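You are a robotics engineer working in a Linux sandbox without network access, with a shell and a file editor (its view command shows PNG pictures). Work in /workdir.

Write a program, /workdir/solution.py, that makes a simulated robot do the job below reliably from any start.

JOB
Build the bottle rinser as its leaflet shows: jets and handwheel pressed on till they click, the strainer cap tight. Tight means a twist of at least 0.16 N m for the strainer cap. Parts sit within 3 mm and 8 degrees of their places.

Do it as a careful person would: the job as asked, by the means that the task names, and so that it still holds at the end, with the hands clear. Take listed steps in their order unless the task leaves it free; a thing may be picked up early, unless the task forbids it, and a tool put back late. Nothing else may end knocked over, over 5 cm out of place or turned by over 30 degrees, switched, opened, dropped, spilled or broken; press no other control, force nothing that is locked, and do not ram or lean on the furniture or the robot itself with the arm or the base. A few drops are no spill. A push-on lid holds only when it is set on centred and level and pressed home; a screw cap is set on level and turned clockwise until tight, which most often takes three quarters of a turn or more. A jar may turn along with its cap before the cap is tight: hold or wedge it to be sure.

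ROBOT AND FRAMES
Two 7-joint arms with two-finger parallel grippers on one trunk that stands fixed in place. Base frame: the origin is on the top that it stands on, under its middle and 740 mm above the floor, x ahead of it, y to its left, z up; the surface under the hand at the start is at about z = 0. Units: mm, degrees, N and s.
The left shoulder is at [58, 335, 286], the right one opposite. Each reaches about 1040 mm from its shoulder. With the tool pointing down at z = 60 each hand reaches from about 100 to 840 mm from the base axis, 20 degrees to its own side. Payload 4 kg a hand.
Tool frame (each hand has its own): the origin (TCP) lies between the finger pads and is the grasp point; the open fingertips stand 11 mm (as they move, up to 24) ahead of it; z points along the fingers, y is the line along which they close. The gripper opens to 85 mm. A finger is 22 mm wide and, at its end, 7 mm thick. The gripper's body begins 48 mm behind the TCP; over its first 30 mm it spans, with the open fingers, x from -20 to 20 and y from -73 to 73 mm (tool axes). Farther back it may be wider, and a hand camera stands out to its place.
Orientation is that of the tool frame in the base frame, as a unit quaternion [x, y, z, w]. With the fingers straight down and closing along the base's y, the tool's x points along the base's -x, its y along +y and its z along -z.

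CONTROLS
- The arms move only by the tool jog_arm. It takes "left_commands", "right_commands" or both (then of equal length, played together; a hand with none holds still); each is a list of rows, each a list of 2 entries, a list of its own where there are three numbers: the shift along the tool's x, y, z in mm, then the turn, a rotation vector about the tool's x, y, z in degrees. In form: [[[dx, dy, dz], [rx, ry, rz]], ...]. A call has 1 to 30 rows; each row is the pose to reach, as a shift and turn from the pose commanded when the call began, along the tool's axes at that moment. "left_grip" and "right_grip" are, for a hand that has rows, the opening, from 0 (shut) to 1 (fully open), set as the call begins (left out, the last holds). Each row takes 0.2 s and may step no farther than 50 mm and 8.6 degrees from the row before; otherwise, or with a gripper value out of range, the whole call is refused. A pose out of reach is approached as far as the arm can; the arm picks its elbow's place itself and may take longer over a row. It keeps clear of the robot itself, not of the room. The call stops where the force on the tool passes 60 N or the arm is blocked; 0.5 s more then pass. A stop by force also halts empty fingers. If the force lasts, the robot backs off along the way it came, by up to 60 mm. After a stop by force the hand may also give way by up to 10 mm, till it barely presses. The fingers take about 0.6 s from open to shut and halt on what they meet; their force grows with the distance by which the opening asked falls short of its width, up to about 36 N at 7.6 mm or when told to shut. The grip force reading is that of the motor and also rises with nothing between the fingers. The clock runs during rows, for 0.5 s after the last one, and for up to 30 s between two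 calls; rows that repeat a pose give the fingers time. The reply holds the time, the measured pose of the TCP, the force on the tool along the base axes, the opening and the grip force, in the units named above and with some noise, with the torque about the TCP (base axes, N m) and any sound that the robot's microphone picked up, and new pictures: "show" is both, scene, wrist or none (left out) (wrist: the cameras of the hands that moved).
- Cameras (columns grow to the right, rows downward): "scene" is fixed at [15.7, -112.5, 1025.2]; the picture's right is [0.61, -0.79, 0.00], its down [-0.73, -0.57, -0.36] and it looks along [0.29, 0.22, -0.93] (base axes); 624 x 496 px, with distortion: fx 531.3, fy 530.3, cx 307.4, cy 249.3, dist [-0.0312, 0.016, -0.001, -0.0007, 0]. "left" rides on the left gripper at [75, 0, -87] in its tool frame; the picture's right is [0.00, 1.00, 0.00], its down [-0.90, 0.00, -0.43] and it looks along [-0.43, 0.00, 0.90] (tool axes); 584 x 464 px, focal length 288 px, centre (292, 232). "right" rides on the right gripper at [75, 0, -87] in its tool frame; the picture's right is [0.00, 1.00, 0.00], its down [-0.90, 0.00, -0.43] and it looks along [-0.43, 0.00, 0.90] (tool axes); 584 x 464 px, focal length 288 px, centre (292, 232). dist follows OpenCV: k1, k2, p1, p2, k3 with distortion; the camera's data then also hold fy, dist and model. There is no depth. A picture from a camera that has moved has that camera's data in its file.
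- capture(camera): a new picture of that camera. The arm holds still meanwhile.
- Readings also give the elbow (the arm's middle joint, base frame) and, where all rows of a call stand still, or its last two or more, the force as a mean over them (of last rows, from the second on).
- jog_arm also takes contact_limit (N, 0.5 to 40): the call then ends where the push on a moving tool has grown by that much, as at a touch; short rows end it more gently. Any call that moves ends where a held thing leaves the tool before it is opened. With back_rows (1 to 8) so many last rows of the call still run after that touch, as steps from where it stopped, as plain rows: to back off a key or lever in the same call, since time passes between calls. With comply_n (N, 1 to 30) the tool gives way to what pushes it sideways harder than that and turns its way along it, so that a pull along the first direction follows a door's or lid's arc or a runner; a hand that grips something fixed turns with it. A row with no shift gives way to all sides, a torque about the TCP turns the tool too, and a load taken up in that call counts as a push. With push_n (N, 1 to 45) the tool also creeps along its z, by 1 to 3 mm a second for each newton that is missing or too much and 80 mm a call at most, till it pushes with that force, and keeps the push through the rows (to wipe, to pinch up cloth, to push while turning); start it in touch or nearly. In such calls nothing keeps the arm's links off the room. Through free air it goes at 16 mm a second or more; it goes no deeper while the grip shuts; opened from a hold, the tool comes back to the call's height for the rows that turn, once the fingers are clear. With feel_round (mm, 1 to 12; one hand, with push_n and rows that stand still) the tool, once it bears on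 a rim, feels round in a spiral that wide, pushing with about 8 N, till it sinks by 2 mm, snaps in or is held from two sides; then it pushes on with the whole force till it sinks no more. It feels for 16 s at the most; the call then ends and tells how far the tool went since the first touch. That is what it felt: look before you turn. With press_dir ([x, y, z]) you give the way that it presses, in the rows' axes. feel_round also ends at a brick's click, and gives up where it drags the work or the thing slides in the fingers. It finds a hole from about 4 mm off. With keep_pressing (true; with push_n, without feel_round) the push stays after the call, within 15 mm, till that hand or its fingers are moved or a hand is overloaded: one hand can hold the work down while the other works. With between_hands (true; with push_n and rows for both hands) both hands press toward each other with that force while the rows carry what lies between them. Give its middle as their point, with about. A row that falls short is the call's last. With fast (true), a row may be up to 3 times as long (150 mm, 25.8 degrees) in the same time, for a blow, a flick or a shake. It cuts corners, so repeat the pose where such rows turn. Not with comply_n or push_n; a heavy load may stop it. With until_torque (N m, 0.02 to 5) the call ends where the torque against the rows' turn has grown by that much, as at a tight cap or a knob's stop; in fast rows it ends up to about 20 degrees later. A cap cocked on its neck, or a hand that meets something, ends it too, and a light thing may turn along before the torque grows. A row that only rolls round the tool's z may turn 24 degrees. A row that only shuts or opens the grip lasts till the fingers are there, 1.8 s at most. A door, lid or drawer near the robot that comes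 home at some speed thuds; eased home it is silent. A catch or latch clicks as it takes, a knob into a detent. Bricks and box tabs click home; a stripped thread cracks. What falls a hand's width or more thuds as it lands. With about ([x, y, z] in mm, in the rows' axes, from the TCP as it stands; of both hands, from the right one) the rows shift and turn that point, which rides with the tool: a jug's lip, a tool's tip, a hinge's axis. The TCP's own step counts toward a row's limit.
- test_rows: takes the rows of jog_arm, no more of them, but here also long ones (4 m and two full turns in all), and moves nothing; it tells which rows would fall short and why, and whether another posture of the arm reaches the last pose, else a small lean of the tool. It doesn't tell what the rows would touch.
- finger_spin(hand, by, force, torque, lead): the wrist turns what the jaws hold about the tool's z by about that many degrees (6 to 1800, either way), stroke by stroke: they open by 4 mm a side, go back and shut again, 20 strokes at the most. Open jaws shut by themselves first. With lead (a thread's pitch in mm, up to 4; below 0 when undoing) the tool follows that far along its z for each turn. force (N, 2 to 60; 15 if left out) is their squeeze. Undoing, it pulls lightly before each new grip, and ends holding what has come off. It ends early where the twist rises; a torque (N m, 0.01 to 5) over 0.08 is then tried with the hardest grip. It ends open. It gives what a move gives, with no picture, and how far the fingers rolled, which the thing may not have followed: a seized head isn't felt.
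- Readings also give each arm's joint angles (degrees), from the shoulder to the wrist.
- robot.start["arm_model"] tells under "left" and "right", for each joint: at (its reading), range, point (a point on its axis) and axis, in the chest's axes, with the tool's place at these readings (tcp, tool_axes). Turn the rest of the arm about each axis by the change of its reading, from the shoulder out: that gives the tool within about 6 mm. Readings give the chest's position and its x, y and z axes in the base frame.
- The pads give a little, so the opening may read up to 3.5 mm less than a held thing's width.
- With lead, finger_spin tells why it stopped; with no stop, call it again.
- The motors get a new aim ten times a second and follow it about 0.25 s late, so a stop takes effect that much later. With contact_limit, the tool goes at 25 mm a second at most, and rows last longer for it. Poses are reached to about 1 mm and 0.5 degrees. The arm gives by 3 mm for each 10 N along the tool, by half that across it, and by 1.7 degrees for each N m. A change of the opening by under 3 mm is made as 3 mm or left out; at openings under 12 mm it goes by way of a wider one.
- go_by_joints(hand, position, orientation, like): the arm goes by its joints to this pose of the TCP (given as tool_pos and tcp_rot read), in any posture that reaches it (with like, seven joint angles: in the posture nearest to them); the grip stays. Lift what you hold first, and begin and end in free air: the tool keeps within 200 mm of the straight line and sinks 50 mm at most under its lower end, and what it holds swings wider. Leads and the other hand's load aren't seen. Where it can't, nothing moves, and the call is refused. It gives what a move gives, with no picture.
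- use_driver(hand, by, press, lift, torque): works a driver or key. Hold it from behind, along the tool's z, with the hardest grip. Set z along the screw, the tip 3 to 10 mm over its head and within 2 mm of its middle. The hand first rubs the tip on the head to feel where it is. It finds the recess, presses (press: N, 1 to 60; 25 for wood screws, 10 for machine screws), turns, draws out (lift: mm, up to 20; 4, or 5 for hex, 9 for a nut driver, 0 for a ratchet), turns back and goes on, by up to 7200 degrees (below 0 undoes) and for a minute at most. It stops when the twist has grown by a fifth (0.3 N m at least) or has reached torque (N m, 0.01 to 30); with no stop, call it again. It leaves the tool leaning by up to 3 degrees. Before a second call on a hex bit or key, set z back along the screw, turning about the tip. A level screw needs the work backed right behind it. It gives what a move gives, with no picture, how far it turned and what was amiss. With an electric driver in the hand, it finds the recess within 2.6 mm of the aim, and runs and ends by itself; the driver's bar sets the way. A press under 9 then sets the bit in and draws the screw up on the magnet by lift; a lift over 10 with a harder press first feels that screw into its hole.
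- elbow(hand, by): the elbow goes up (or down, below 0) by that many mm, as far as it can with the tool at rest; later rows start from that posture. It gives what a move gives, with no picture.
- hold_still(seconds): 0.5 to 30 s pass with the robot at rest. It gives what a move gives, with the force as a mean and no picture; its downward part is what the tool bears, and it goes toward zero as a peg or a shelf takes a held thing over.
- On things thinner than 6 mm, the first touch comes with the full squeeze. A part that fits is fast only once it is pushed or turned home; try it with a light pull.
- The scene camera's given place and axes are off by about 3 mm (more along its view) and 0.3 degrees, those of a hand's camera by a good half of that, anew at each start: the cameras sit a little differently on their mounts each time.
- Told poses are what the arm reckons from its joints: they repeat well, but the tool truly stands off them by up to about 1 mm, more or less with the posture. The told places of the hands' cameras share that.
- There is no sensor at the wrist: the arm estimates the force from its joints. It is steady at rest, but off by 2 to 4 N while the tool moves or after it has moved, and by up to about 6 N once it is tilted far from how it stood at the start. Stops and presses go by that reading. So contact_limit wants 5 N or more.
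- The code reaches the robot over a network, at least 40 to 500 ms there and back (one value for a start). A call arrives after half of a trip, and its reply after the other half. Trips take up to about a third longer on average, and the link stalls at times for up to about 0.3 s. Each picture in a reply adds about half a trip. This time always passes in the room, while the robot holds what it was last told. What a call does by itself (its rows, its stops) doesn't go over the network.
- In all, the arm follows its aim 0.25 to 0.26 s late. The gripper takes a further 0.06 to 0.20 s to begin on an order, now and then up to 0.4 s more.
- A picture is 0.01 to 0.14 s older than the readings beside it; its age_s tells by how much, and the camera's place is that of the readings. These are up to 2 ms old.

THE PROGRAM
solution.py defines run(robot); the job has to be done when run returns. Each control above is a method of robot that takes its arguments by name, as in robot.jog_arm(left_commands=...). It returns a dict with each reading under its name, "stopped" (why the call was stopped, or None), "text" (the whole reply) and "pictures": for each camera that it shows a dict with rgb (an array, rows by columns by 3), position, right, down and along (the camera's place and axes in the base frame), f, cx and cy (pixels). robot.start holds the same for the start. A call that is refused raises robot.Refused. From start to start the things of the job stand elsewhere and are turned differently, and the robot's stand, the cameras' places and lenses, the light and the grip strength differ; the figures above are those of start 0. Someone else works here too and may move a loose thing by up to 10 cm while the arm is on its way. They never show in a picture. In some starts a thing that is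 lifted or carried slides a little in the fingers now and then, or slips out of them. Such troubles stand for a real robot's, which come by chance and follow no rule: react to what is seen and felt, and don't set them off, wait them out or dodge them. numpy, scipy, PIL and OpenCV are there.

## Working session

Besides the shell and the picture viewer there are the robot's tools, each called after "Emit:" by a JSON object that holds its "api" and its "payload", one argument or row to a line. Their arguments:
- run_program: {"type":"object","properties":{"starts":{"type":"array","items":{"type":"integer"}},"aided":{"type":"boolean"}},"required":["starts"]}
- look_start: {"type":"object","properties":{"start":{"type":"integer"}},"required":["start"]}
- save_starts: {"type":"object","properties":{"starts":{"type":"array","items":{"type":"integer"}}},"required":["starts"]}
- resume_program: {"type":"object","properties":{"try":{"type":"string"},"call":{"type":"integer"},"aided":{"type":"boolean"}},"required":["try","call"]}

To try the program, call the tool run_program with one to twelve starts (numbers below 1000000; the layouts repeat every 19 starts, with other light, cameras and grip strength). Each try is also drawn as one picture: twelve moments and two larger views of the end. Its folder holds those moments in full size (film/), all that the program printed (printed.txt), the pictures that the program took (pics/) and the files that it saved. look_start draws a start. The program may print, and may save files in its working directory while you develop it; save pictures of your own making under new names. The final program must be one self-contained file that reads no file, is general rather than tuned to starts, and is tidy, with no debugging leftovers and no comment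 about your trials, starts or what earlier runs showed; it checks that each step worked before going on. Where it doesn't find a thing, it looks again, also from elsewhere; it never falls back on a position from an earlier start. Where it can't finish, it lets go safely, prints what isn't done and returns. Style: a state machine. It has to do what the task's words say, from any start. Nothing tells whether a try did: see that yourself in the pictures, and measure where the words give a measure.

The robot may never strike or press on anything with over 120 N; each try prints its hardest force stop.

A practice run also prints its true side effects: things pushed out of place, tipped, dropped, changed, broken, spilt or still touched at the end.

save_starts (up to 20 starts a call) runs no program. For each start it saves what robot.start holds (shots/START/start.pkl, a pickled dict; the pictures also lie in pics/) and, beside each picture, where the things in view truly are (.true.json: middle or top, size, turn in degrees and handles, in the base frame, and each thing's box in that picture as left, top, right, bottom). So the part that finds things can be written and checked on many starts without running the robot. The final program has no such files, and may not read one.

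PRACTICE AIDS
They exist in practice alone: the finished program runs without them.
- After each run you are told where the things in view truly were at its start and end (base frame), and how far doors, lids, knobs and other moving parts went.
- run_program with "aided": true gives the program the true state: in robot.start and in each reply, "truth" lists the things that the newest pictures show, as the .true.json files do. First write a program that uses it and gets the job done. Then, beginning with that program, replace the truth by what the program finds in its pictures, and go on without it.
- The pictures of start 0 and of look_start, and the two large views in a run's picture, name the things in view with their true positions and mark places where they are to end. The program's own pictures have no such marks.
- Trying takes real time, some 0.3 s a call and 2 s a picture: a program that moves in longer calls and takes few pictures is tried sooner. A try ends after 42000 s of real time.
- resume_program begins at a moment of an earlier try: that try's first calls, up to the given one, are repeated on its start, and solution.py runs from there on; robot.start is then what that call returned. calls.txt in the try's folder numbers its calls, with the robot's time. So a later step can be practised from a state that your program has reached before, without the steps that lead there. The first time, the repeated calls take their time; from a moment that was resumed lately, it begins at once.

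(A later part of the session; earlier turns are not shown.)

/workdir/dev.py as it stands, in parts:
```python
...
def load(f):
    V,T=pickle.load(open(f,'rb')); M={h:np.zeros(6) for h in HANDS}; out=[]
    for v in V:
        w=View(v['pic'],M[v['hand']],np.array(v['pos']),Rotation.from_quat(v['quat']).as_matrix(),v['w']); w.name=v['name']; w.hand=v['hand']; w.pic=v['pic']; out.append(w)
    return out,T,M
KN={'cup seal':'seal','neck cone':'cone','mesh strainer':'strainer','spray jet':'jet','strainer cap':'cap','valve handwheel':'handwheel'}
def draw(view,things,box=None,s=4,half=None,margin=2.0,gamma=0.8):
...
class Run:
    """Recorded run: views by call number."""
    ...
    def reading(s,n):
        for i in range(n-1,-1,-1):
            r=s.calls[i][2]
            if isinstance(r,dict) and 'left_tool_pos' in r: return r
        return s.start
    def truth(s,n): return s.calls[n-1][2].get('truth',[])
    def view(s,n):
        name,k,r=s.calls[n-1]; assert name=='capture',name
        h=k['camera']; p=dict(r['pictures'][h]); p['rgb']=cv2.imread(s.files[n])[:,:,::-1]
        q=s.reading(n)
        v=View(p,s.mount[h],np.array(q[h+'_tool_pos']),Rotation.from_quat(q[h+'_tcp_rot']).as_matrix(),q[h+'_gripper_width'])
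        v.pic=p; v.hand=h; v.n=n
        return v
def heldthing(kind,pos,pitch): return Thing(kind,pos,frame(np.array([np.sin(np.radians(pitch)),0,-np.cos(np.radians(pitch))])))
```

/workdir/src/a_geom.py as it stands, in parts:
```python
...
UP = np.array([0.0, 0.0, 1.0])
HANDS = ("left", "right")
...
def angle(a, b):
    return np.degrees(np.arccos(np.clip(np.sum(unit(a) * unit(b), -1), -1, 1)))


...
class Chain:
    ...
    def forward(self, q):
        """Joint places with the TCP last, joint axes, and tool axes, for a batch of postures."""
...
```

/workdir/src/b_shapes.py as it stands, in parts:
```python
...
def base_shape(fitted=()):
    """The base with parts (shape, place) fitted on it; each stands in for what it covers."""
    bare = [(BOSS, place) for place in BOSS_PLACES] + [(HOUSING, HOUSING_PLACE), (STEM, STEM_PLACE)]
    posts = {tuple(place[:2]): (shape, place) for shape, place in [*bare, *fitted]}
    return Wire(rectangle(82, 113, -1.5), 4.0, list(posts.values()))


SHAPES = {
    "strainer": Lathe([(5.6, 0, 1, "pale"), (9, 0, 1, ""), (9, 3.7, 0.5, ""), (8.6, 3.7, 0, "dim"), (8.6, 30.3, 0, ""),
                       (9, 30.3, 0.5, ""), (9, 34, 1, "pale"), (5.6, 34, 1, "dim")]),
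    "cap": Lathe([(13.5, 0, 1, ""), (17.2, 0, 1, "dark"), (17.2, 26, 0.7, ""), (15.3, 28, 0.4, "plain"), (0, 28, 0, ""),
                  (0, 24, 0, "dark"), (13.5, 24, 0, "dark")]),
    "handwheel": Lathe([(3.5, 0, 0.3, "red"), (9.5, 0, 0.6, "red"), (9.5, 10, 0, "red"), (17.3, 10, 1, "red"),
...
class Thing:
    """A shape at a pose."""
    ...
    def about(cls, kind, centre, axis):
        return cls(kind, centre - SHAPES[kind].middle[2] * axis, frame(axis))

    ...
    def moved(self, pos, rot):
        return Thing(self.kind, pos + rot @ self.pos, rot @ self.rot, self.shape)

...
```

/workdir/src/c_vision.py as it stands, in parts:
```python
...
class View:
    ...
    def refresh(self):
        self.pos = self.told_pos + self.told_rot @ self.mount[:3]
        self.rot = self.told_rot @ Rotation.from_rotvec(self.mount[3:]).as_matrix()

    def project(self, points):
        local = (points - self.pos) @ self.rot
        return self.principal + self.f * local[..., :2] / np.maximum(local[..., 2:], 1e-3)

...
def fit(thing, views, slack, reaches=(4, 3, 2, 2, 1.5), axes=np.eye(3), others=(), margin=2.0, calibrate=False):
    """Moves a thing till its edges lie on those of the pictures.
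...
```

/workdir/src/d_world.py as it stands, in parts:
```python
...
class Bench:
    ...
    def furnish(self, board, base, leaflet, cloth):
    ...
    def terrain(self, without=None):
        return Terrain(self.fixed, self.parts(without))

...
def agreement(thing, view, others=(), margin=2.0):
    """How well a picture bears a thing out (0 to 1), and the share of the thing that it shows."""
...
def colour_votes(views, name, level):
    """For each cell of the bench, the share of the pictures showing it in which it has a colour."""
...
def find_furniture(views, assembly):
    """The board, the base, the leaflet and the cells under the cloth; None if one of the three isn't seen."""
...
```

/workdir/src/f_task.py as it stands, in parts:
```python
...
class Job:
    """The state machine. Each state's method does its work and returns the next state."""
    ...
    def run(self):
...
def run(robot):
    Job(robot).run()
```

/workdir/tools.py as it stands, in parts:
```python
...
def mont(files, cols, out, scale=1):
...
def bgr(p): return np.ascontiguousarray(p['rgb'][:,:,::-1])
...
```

View /workdir/tmp/a.png

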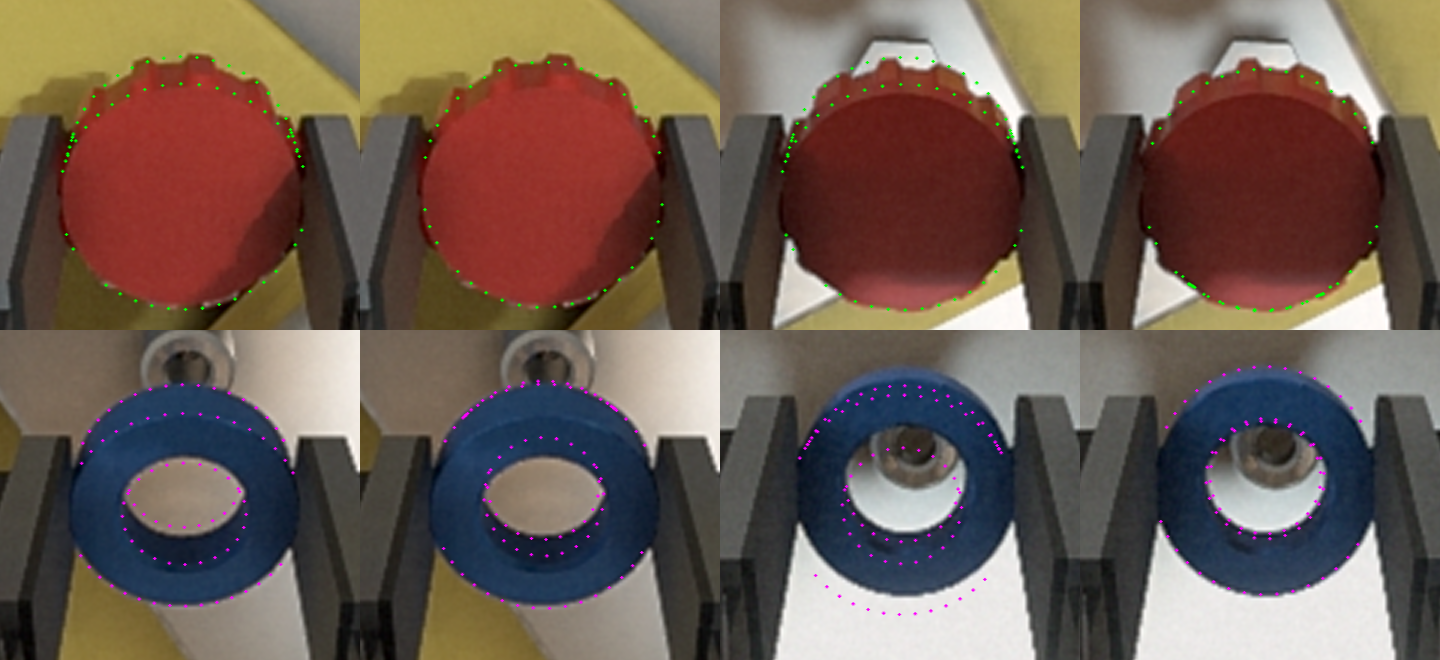

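```bash
cd /workdir && cat > tmp/h2.py <<'E'
from dev import *
R=Run('011')
for h in HANDS:
  rows=[]
  for n in R.files:
    if n>420 or R.calls[n-1][1]['camera']!=h: continue
    v=None
    for t in R.truth(n):
        k=KN.get(t['name'])
        if k not in('seal','cone') or t['tilt']>0 or t['centre'][2]>30: continue
        v=v or R.view(n)
        c=np.array(t['centre']); c[2]=(12 if c[2]>SHAPES[k].height/2+6 else 0)+SHAPES[k].height/2
        if np.linalg.norm(c-v.pos)>260: continue
        th=Thing.about(k,c,UP)
        f=fit(th,[v],(5,5,.01,.01,.01,.01),(6,5,4,3,2,1.5)); s,sh=agreement(f,v)
        if s<0.6 or sh<0.8: continue
        e=f.centre-c
        rows.append((n,k,c,e[:2],(e@v.tool_rot)[:2],'yaw %d lean %d'%(np.degrees(np.arctan2(v.tool_rot[1,0],v.tool_rot[0,0])),angle(v.tool_rot[:,2],-UP)),v.project(c).round(),round(np.linalg.norm(c-v.pos))))
  print(h)
  for r in rows[:26]: print(*r)
E
python3 - < tmp/h2.py; ./lg 011 50 52 | head -3;  grep "update {" runs/011_start0/log.txt | grep "(" | cut -c1-900
```

```text
left
283 seal [249.  340.   16.5] [ 3.4  -0.57] [-1.37  3.14] yaw 104 lean 15 [222. 188.] 196
283 seal [332.  367.    4.5] [ 3.17 -0.32] [-1.09  2.98] yaw 104 lean 15 [351. 180.] 207
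283 seal [142.  293.    4.5] [ 2.95 -0.45] [-1.15  2.74] yaw 104 lean 15 [ 63. 213.] 260
285 seal [249.  340.   16.5] [ 2.68 -0.18] [-1.95  1.77] yaw 134 lean 15 [346. 184.] 194
285 seal [332.  367.    4.5] [3.05 0.14] [-1.98  2.26] yaw 134 lean 15 [449. 239.] 237
285 seal [142.  293.    4.5] [3.61 0.45] [-2.15  2.87] yaw 134 lean 15 [182. 120.] 219
288 seal [249.  340.   16.5] [2.05 0.44] [-1.94  0.38] yaw -178 lean 20 [290. 266.] 178
288 seal [142.  293.    4.5] [2.6  1.23] [-2.47  1.15] yaw -178 lean 20 [219.  89.] 203
294 seal [142.  293.    4.5] [2.43 1.19] [-2.32  1.12] yaw -178 lean 19 [218.  90.] 205
297 seal [ 357.  -162.    16.5] [ 1.44 -2.79] [1.23 2.83] yaw 1 lean 25 [492. 298.] 258
300 seal [ 357.  -162.    16.5] [ 1.36 -0.08] [-0.1  -1.36] yaw -98 lean 35 [285. 106.] 257
302 seal [ 357.  -162.    16.5] [ 1.38 -0.48] [ 0.23 -1.44] yaw -98 lean 33 [281.  77.] 233
305 seal [ 357.  -162.    16.5] [ 1.22 -0.68] [ 0.42 -1.3 ] yaw -98 lean 30 [280.  55.] 219
321 seal [ 357.  -162.    16.5] [ 2.02 -0.16] [-1.28 -1.54] yaw -135 lean 15 [217.  26.] 256
368 seal [142.  293.    4.5] [2.72 0.02] [1.95 1.33] yaw 29 lean 35 [227. 194.] 198
370 seal [142.  293.    4.5] [ 2.63 -0.08] [2.15 0.08] yaw 0 lean 35 [350. 193.] 198
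374 seal [142.  293.    4.5] [2.85 0.11] [-2.03  1.05] yaw 160 lean 40 [289. 291.] 194
right
34 seal [ 357.  -162.    16.5] [0.15 0.09] [-0.17  0.01] yaw -149 lean 19 [54. 70.] 257
65 seal [ 357.  -162.    16.5] [ 0.64 -0.71] [0.82 0.47] yaw -18 lean 9 [ 42. 196.] 239
67 seal [ 357.  -162.    16.5] [ 0.66 -0.3 ] [ 0.71 -0.05] yaw -28 lean 9 [395. 156.] 225
69 seal [ 357.  -162.    16.5] [ 0.22 -0.15] [0.26 0.03] yaw -28 lean 9 [405. 167.] 204
72 seal [ 357.  -162.    16.5] [0.45 0.03] [ 0.37 -0.24] yaw -28 lean 10 [422. 184.] 180
76 seal [ 357.  -162.    16.5] [0.94 0.23] [ 0.67 -0.66] yaw -29 lean 14 [334. 157.] 238
80 seal [ 357.  -162.    16.5] [0.62 0.29] [ 0.38 -0.56] yaw -29 lean 14 [294. 287.] 214
82 seal [ 357.  -162.    16.5] [ 0.83 -0.66] [1.05 0.16] yaw -30 lean 0 [193. 273.] 242
85 seal [ 357.  -162.    16.5] [0.4 0. ] [0.34 0.21] yaw 31 lean 0 [152. 240.] 182
91 seal [ 357.  -162.    16.5] [0.45 0.01] [0.39 0.23] yaw 31 lean 0 [164. 230.] 194
94 seal [ 357.  -162.    16.5] [ 0.65 -0.16] [ 0.65 -0.17] yaw -28 lean 0 [395. 183.] 219
96 seal [ 357.  -162.    16.5] [ 0.3 -0.3] [0.41 0.12] yaw -28 lean 0 [399. 187.] 211
100 seal [ 357.  -162.    16.5] [ 0.16 -0.16] [0.21 0.07] yaw -26 lean 0 [418. 203.] 185
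104 seal [ 357.  -162.    16.5] [0.8  0.08] [ 0.63 -0.47] yaw -29 lean 14 [332. 158.] 247
109 seal [ 357.  -162.    16.5] [0.68 0.05] [ 0.68 -0.05] yaw 0 lean 0 [390. 229.] 231
119 seal [ 357.  -162.    16.5] [0.53 0.22] [-0.44 -0.35] yaw -119 lean 14 [315.  96.] 254
123 seal [ 357.  -162.    16.5] [0.42 0.  ] [-0.21 -0.36] yaw -120 lean 15 [ 89. 273.] 252
135 seal [ 357.  -162.    16.5] [ 0.34 -0.24] [ 0.32 -0.02] yaw -38 lean 38 [308. 168.] 250
137 seal [ 357.  -162.    16.5] [ 0.45 -0.09] [ 0.3  -0.21] yaw -38 lean 42 [310. 162.] 231
143 seal [ 357.  -162.    16.5] [ 0.25 -0.15] [ 0.21 -0.03] yaw -39 lean 45 [313. 144.] 219
145 seal [ 357.  -162.    16.5] [ 0.49 -0.19] [ 0.36 -0.15] yaw -38 lean 44 [311. 162.] 238
147 seal [ 357.  -162.    16.5] [ 0.78 -0.58] [ 0.7  -0.02] yaw -38 lean 43 [312. 165.] 228
153 seal [ 357.  -162.    16.5] [ 0.39 -0.14] [ 0.28 -0.14] yaw -38 lean 45 [314. 142.] 215
155 seal [ 357.  -162.    16.5] [ 0.25 -0.38] [0.31 0.14] yaw -38 lean 44 [311. 160.] 233
157 seal [ 357.  -162.    16.5] [0.38 0.28] [ 0.09 -0.46] yaw -37 lean 43 [312. 162.] 225
163 seal [ 357.  -162.    16.5] [0.24 0.04] [ 0.11 -0.18] yaw -38 lean 46 [314. 136.] 209
51 148.9 calibrated 5 [ 0.7 -2.2 -0.6] [-0.17, 0.04, -0.03] [329. -1.7 37.8]
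51 148.9 update {'seal': 1} 35.2s ('jet', [445, -182, 58], 0.74) ('jet', [395, -312, 22], 0.63) ('jet', [342, -308, 22], 0.61) ('jet', [518, 28, 10], 0.48) ('seal', [253, 340, 16], 0.94) ('s
51 148.9 CHOOSE left None None
  51  148.9    update {'seal': 1} 35.2s ('jet', [445, -182, 58], 0.74) ('jet', [395, -312, 22], 0.63) ('jet', [342, -308, 22], 0.61) ('jet', [518, 28, 10], 0.48) ('seal', [253, 340, 16], 0.94) ('seal', [358, -162, 16], 0.93) ('seal', [146, 292, 4], 0.85) ('hand', [237, -160, 23], 0.74) ('cap', [399, -231, 26], 0.88) ('cone', [443, 307, 27], 0.91) ('cone', [202, 166, 19], 0.82) ('cone', [442, 184, 27], 0.8) ('cone', [348, 172, 26], 0.69) ('stra', [299, -308, 29], 0.82)
 433  948.2    update {} 5.7s ('jet', [446, -182, 57], 0.83) ('cone', [443, 307, 27], 0.91) ('cone', [202, 166, 20], 0.88) ('cone', [442, 184, 27], 0.8) ('cone', [349, 172, 26], 0.69) ('jet', [384, -304, 22], 0.65) ('jet', [336, -301, 22], 0.61) ('jet', [515, 30, 15], 0.46) ('seal', [371, -17, 54], 0.59)
 455  983.1    update {} 1.2s ('jet', [445, -182, 59], 0.8) ('cone', [443, 307, 27], 0.91) ('cone', [199, 167, 20], 0.75) ('cone', [442, 184, 27], 0.8) ('cone', [349, 172, 26], 0.69) ('jet', [384, -304, 22], 0.65) ('jet', [336, -301, 22], 0.61) ('jet', [515, 29, 10], 0.54) ('seal', [372, -18, 54], 0.66)
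 485 1019.8    update {} 1.4s ('jet', [446, -182, 57], 0.83) ('cone', [443, 307, 27], 0.91) ('cone', [199, 167, 20], 0.75) ('cone', [442, 184, 27], 0.8) ('cone', [349, 172, 26], 0.69) ('jet', [384, -304, 22], 0.65) ('jet', [336, -301, 22], 0.61) ('jet', [515, 29, 9], 0.5) ('seal', [369, 68, 54], 0.46)
 508 1058.2    update {'seal': 1} 2.0s ('jet', [446, -182, 57], 0.83) ('cone', [443, 307, 27], 0.91) ('cone', [199, 167, 20], 0.75) ('cone', [442, 184, 27], 0.8) ('cone', [348, 173, 26], 0.71) ('jet', [384, -304, 22], 0.65) ('jet', [336, -301, 22], 0.61) ('jet', [515, 29, 9], 0.55)
 536 1104.8    update {} 3.8s ('jet', [446, -182, 57], 0.8) ('cone', [443, 307, 27], 0.86) ('cone', [201, 167, 17], 0.88) ('cone', [443, 184, 26], 0.87) ('cone', [349, 172, 26], 0.8) ('jet', [383, -304, 22], 0.62) ('jet', [335, -301, 22], 0.62) ('jet', [519, 30, 6], 0.48) ('seal', [285, -18, 54], 0.72)
 635 1271.4    update {'seal': 1} 1.8s ('jet', [446, -182, 57], 0.8) ('cone', [443, 307, 27], 0.86) ('cone', [201, 167, 18], 0.92) ('cone', [443, 184, 26], 0.87) ('cone', [349, 172, 26], 0.8) ('jet', [383, -304, 22], 0.62) ('jet', [335, -301, 22], 0.62) ('jet', [519, 30, 6], 0.48)
 662 1312.3    update {} 3.1s ('jet', [446, -182, 57], 0.78) ('cone', [443, 308, 26], 0.9) ('cone', [201, 167, 19], 0.82) ('cone', [442, 184, 26], 0.82) ('cone', [348, 172, 26], 0.77) ('jet', [384, -304, 22], 0.66) ('jet', [336, -301, 22], 0.66) ('jet', [517, 29, 12], 0.49) ('seal', [285, -15, 54], 0.67)
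 711 1389.5    update {'seal': 1} 1.4s ('jet', [447, -183, 55], 0.78) ('cone', [443, 308, 26], 0.9) ('cone', [200, 166, 21], 0.72) ('cone', [442, 184, 26], 0.82) ('cone', [348, 172, 26], 0.77) ('jet', [384, -304, 22], 0.66) ('jet', [336, -301, 22], 0.66) ('jet', [515, 29, 9], 0.52)
 739 1446.1    update {} 1.8s ('jet', [447, -183, 55], 0.78) ('cone', [443, 308, 26], 0.9) ('cone', [202, 166, 20], 0.92) ('cone', [442, 184, 26], 0.82) ('cone', [349, 172, 26], 0.72) ('jet', [384, -304, 22], 0.61) ('jet', [336, -301, 22], 0.61) ('jet', [515, 29, 9], 0.52) ('seal', [372, -15, 55], 0.53)
```

```bash
cd /workdir && cat >> dev.py <<'E'
class Stop(Exception): pass
class Replay:
    class Refused(Exception): pass
    def __init__(s,run,until=10**9): s.run=run; s.start=run.start; s.n=0; s.until=until
    def __getattr__(s,name):
        def call(**k):
            if s.n>=s.until: raise Stop()
            nm,kk,r=s.run.calls[s.n]; s.n+=1
            if nm!=name: print('DIVERGED at',s.n,name,'recorded',nm); raise Stop()
            if isinstance(r,str): raise s.Refused(r)
            r=dict(r)
            if name=='capture':
                h=kk['camera']; r['pictures']={h:dict(r['pictures'][h],rgb=cv2.imread(s.run.files[s.n])[:,:,::-1])}
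            return r
        return call
def replay(name,until):
    R=Run(name); J=Job(Replay(R,until))
    try: J.run()
    except Stop: pass
    return J,R
def topview(J,views=(),s=1):
    h=J.bench.terrain().heights
    im=cv2.applyColorMap(np.clip(h*2.5,0,255).astype(np.uint8),cv2.COLORMAP_TURBO)
    im[J.bench.barred]//=2
    return np.ascontiguousarray(im[::-1,::-1][100:500,100:800])
E
cat > tmp/h3.py <<'E'
from dev import *
R=Run('011')
V=[R.view(n) for n in R.files if n<=28]; print(len(V))
t0=time.time(); F=find_furniture(V,base_shape()); print(time.time()-t0)
J=Job(Replay(R)); J.bench.furnish(*F)
votes=colour_votes(V,'blue',45.)
im=topview(J)
b=(votes*255).astype(np.uint8)[::-1,::-1][100:500,100:800]
mont([im,np.dstack([b]*3),bgr(V[0].pic),bgr(V[1].pic)],2,'tmp/a.png')
ims=[]
for n in (294,297,300):
    v=R.view(n); t=heldthing('seal',(-8.8,0,25.9),20).moved(v.tool_pos,v.tool_rot); c=v.project(t.centre).astype(int)
    ims.append(draw(v,[t],box=(c[0]-60,c[1]-55,c[0]+60,c[1]+55),s=3,margin=1.0))
mont(ims,3,'tmp/b.png')
mont(['tmp/a.png','tmp/b.png'],1,'tmp/a.png'); cv2.imwrite('tmp/a.png',cv2.imread('tmp/a.png')[:1260])
E
python3 - < tmp/h3.py
```

```text
12
2.5434815883636475
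```

View /workdir/tmp/a.png

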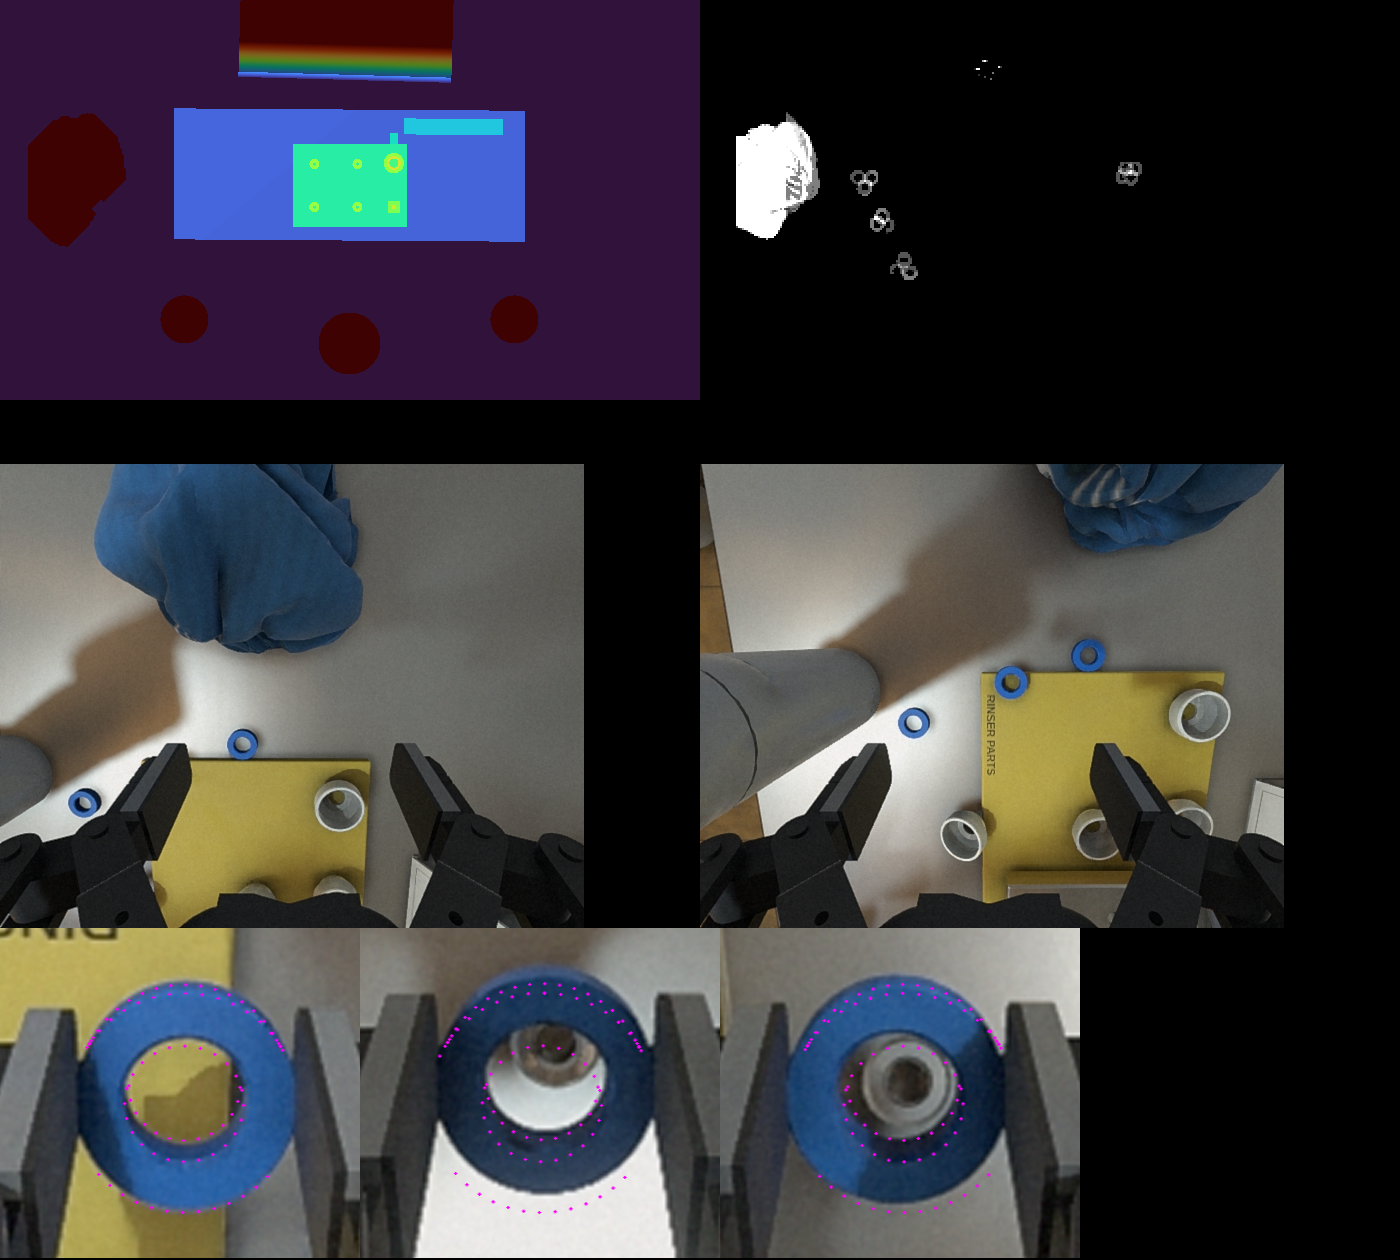

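```bash
cd /workdir && cat > tmp/h4.py <<'E'
from dev import *
R=Run('011')
st=pickle.load(open('shots/0/start.pkl','rb'))
out=[]
for n in R.files:
    name,k,r=R.calls[n-1]; h=k['camera']; p=r['pictures'][h]; q=R.reading(n)
    rot=Rotation.from_quat(q[h+'_tcp_rot']).as_matrix(); pos=np.array(q[h+'_tool_pos'])
    C=np.stack([p[k] for k in('right','down','along')],1)
    loc=(p['position']-pos)@rot; rv=np.degrees(Rotation.from_matrix(rot.T@C).as_rotvec())
    out.append((n,R.calls[n-2][0][:3],h[0],loc,rv,p['age_s']))
m=np.median([o[3] for o in out],0); mr=np.median([o[4] for o in out],0); print(m,mr, list(r.keys()))
for kind in('go_','jog'):
    d=np.array([np.linalg.norm(o[3]-m) for o in out if o[1]==kind]); a=np.array([np.linalg.norm(o[4]-mr) for o in out if o[1]==kind])
    print(kind,len(d),np.percentile(d,[50,75,90,100]),np.percentile(a,[50,75,90,100]))
for o in out:
    if 285<o[0]<306: print(o)
print(R.calls[296][2]['text'][:600])
print(R.calls[295][2]['text'][:900])
for n in (296,299):
    k=R.calls[n-1][1]; print(np.array(k['position'])-R.calls[n-1][2]['left_tool_pos'], np.array(k['like'])-R.calls[n-1][2]['left_joint angles'])
E
python3 - < tmp/h4.py; for s in 0 3 9; do python3 -c "
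import pickle,numpy as np
from scipy.spatial.transform import Rotation as R
s=pickle.load(open('/workdir/shots/$s/start.pkl','rb'))
for h in('left','right'):
  p=s['pictures'][h]; r=R.from_quat(s[h+'_tcp_rot']).as_matrix(); print(((p['position']-np.array(s[h+'_tool_pos']))@r).round(1),(np.array(p['along'])@r).round(3),p['f'],p['cx'],p['cy'])
"; done
```

```text
[ 75.04   0.28 -87.68] [-19.91 -20.02  88.43] ['stopped', 'text', 'taken', 'truth', 'pictures']
go_ 215 [0.49 0.72 0.97 1.47] [0.15 0.2  0.26 0.36]
jog 45 [0.45 0.57 0.83 1.39] [0.14 0.17 0.22 0.27]
(288, 'go_', 'l', array([ 74.55,  -0.27, -88.19]), array([-20.08, -20.04,  88.48]), 0.099)
(294, 'jog', 'l', array([ 74.67,  -0.08, -88.32]), array([-20.14, -20.07,  88.45]), 0.103)
(297, 'go_', 'l', array([ 76.05,   0.33, -87.46]), array([-19.91, -19.92,  88.46]), 0.09)
(300, 'go_', 'l', array([ 75.07,  -1.01, -88.13]), array([-19.88, -20.04,  88.53]), 0.085)
(302, 'jog', 'l', array([ 75.41,  -0.9 , -87.87]), array([-19.84, -20.11,  88.54]), 0.076)
(305, 'jog', 'l', array([ 75.61,  -0.87, -88.22]), array([-19.93, -20.04,  88.49]), 0.096)
taken
t: 719.8
left_tool_pos: [367.2, -16.0, 112.2]
left_tcp_rot: [0.975, 0.015, 0.221, -0.004]
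left_ft_force: [-0.7, 1.4, 0.1]
left_ft_torque: [-0.31, 0.1, -0.1]
left_gripper_width: 32.8
left_grip_force: 1.4
left_joint angles: [60.9, 30.4, -3.6, 114.8, 49.1, 33.9, -106.8]
left_elbow: [168.0, 147.0, 649.0]
right_tool_pos: [330.1, -429.5, 300.0]
right_tcp_rot: [0.708, -0.706, 0.001, 0.001]
right_ft_force: [-1.4, 0.6, 0.5]
right_ft_torque: [-0.24, -0.09, -0.13]
right_gripper_width: 44.8
right_grip_force: 0.1
right_joint angles: [-9.5, -1.9, 10.5, 109.8, 0.5, 71.9, -69.9]
right_elbow: [46.0, -332.9, 706.0]
chest position: [0.1, 0.1, 285.8]
chest axes: [[1.0, 0.0, 0.0], [0.0, 1.0, 0.0], [0.0, 0.0, 1.0]]
[0.28 0.08 0.29] [-0.57 -0.05 -0.73  0.05  0.77  0.23 -0.57]
[0.19 0.22 0.09] [-0.09  0.02 -0.3  -0.01  0.31 -0.19 -0.31]
[ 74.2   0.  -88.1] [-0.431 -0.001  0.902] 288.0 292.0 232.0
[ 75.4   0.5 -87.7] [-0.432 -0.001  0.902] 288.0 292.0 232.0
[ 75.1   0.8 -88.1] [-0.428 -0.003  0.904] 288.0 292.0 232.0
[ 75.4  -0.2 -87.7] [-0.429 -0.003  0.903] 288.0 292.0 232.0
[ 75.8  -0.7 -88.1] [-0.431  0.     0.902] 288.0 292.0 232.0
[ 74.6   0.5 -87.5] [-0.43  -0.     0.903] 288.0 292.0 232.0
```

```bash
cd /workdir && cat > tmp/h5.py <<'E'
from dev import *
R=Run('011')
print(np.array([R.calls[i][2]['left_tool_pos'] for i in range(52,100) if R.calls[i][0]!='capture']).std(0))
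pre=[]
for n in R.files:
    name,k,r=R.calls[n-1]; h=k['camera']; p=r['pictures'][h]; q=R.reading(n)
    rot=Rotation.from_quat(q[h+'_tcp_rot']).as_matrix(); pos=np.array(q[h+'_tool_pos'])
    C=np.stack([p[k] for k in('right','down','along')],1)
    pre.append(np.r_[(p['position']-pos)@rot,Rotation.from_matrix(rot.T@C).as_rotvec()])
pre=np.array(pre); m=pre.mean(0); print(m[:3],np.degrees(m[3:]),pre.std(0)[:3],np.degrees(pre.std(0)[3:])); print(Rotation.from_rotvec(m[3:]).as_matrix().round(4).tolist())
E=[]
for n in R.files:
    if n>280 or n<52: continue
    v=R.view(n); row=[]
    for mode in 'ab':
        if mode=='b':
            v.told_pos=v.tool_pos+v.tool_rot@m[:3]; v.told_rot=v.tool_rot@Rotation.from_rotvec(m[3:]).as_matrix(); v.refresh()
        c=np.array([357,-162,16.5])
        if np.linalg.norm(c-v.pos)>260: break
        f=fit(Thing.about('seal',c,UP),[v],(5,5,.01,.01,.01,.01),(6,5,4,3,2,1.5)); s,sh=agreement(f,v)
        if s<0.6 or sh<0.8: break
        row+=list((f.centre-c)[:2])
    if len(row)==4: E.append(row)
E=np.array(E); print(len(E),E.mean(0),E.std(0))
# FK from joint readings against tool reading and camera-derived pose
J=Job(Replay(R)); ch=J.arms['right'].chain; D=[]
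for n in R.files:
    if n>280 or n<52: continue
    q=R.reading(n); p=R.calls[n-1][2]['pictures']['right']; C=np.stack([p[k] for k in('right','down','along')],1)
    rot=C@Rotation.from_rotvec(m[3:]).as_matrix().T; pos=p['position']-rot@m[:3]
    fk=ch.forward(q['right_joint angles'])[0][0,7]
    D.append(np.r_[q['right_tool_pos']-fk,pos-fk,q['right_tool_pos']-pos])
D=np.array(D); print(np.diff(D,axis=0).std(0)/1.41); print(D[20:32])
E
python3 - < tmp/h5.py
```

```text
[0.02 0.05 0.02]
[ 75.05   0.28 -87.7 ] [-19.94 -20.01  88.43] [0.29 0.45 0.3 ] [0.11 0.11 0.06]
[[-0.001, -0.9028, -0.43], [1.0, -0.0007, -0.0009], [0.0005, -0.43, 0.9028]]
48 [ 0.55 -0.08  0.18 -0.09] [0.22 0.24 0.31 0.28]
[0.23 0.36 0.2  0.33 0.37 0.24 0.2  0.22 0.21]
[[ 0.   -0.95  0.23 -0.06 -0.46  0.17  0.07 -0.49  0.06]
 [ 0.47  0.02  0.09  0.51  0.06  0.29 -0.03 -0.04 -0.2 ]
 [-0.33 -0.01 -0.01 -0.28 -0.04 -0.25 -0.06  0.04  0.24]
 [-0.39 -0.74 -0.13 -0.6  -0.72 -0.05  0.21 -0.01 -0.08]
 [-0.28 -0.05 -0.08 -0.2  -0.16 -0.21 -0.08  0.11  0.13]
 [ 0.27 -0.45  0.21  0.5  -0.42  0.24 -0.24 -0.03 -0.02]
 [-0.19 -0.3   0.09  0.35 -0.15 -0.08 -0.54 -0.14  0.17]
 [-0.27 -0.29 -0.13  0.02 -0.32 -0.06 -0.29  0.03 -0.07]
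 [-0.03 -0.1   0.02  0.39  0.05 -0.3  -0.42 -0.15  0.32]
 [-0.18 -0.6  -0.02  0.48 -0.9   0.08 -0.67  0.3  -0.09]
 [-0.44 -0.02 -0.14 -0.1   0.09 -0.09 -0.34 -0.1  -0.05]
 [-0.54 -0.33  0.26 -0.31 -0.44  0.12 -0.22  0.12  0.14]]
```

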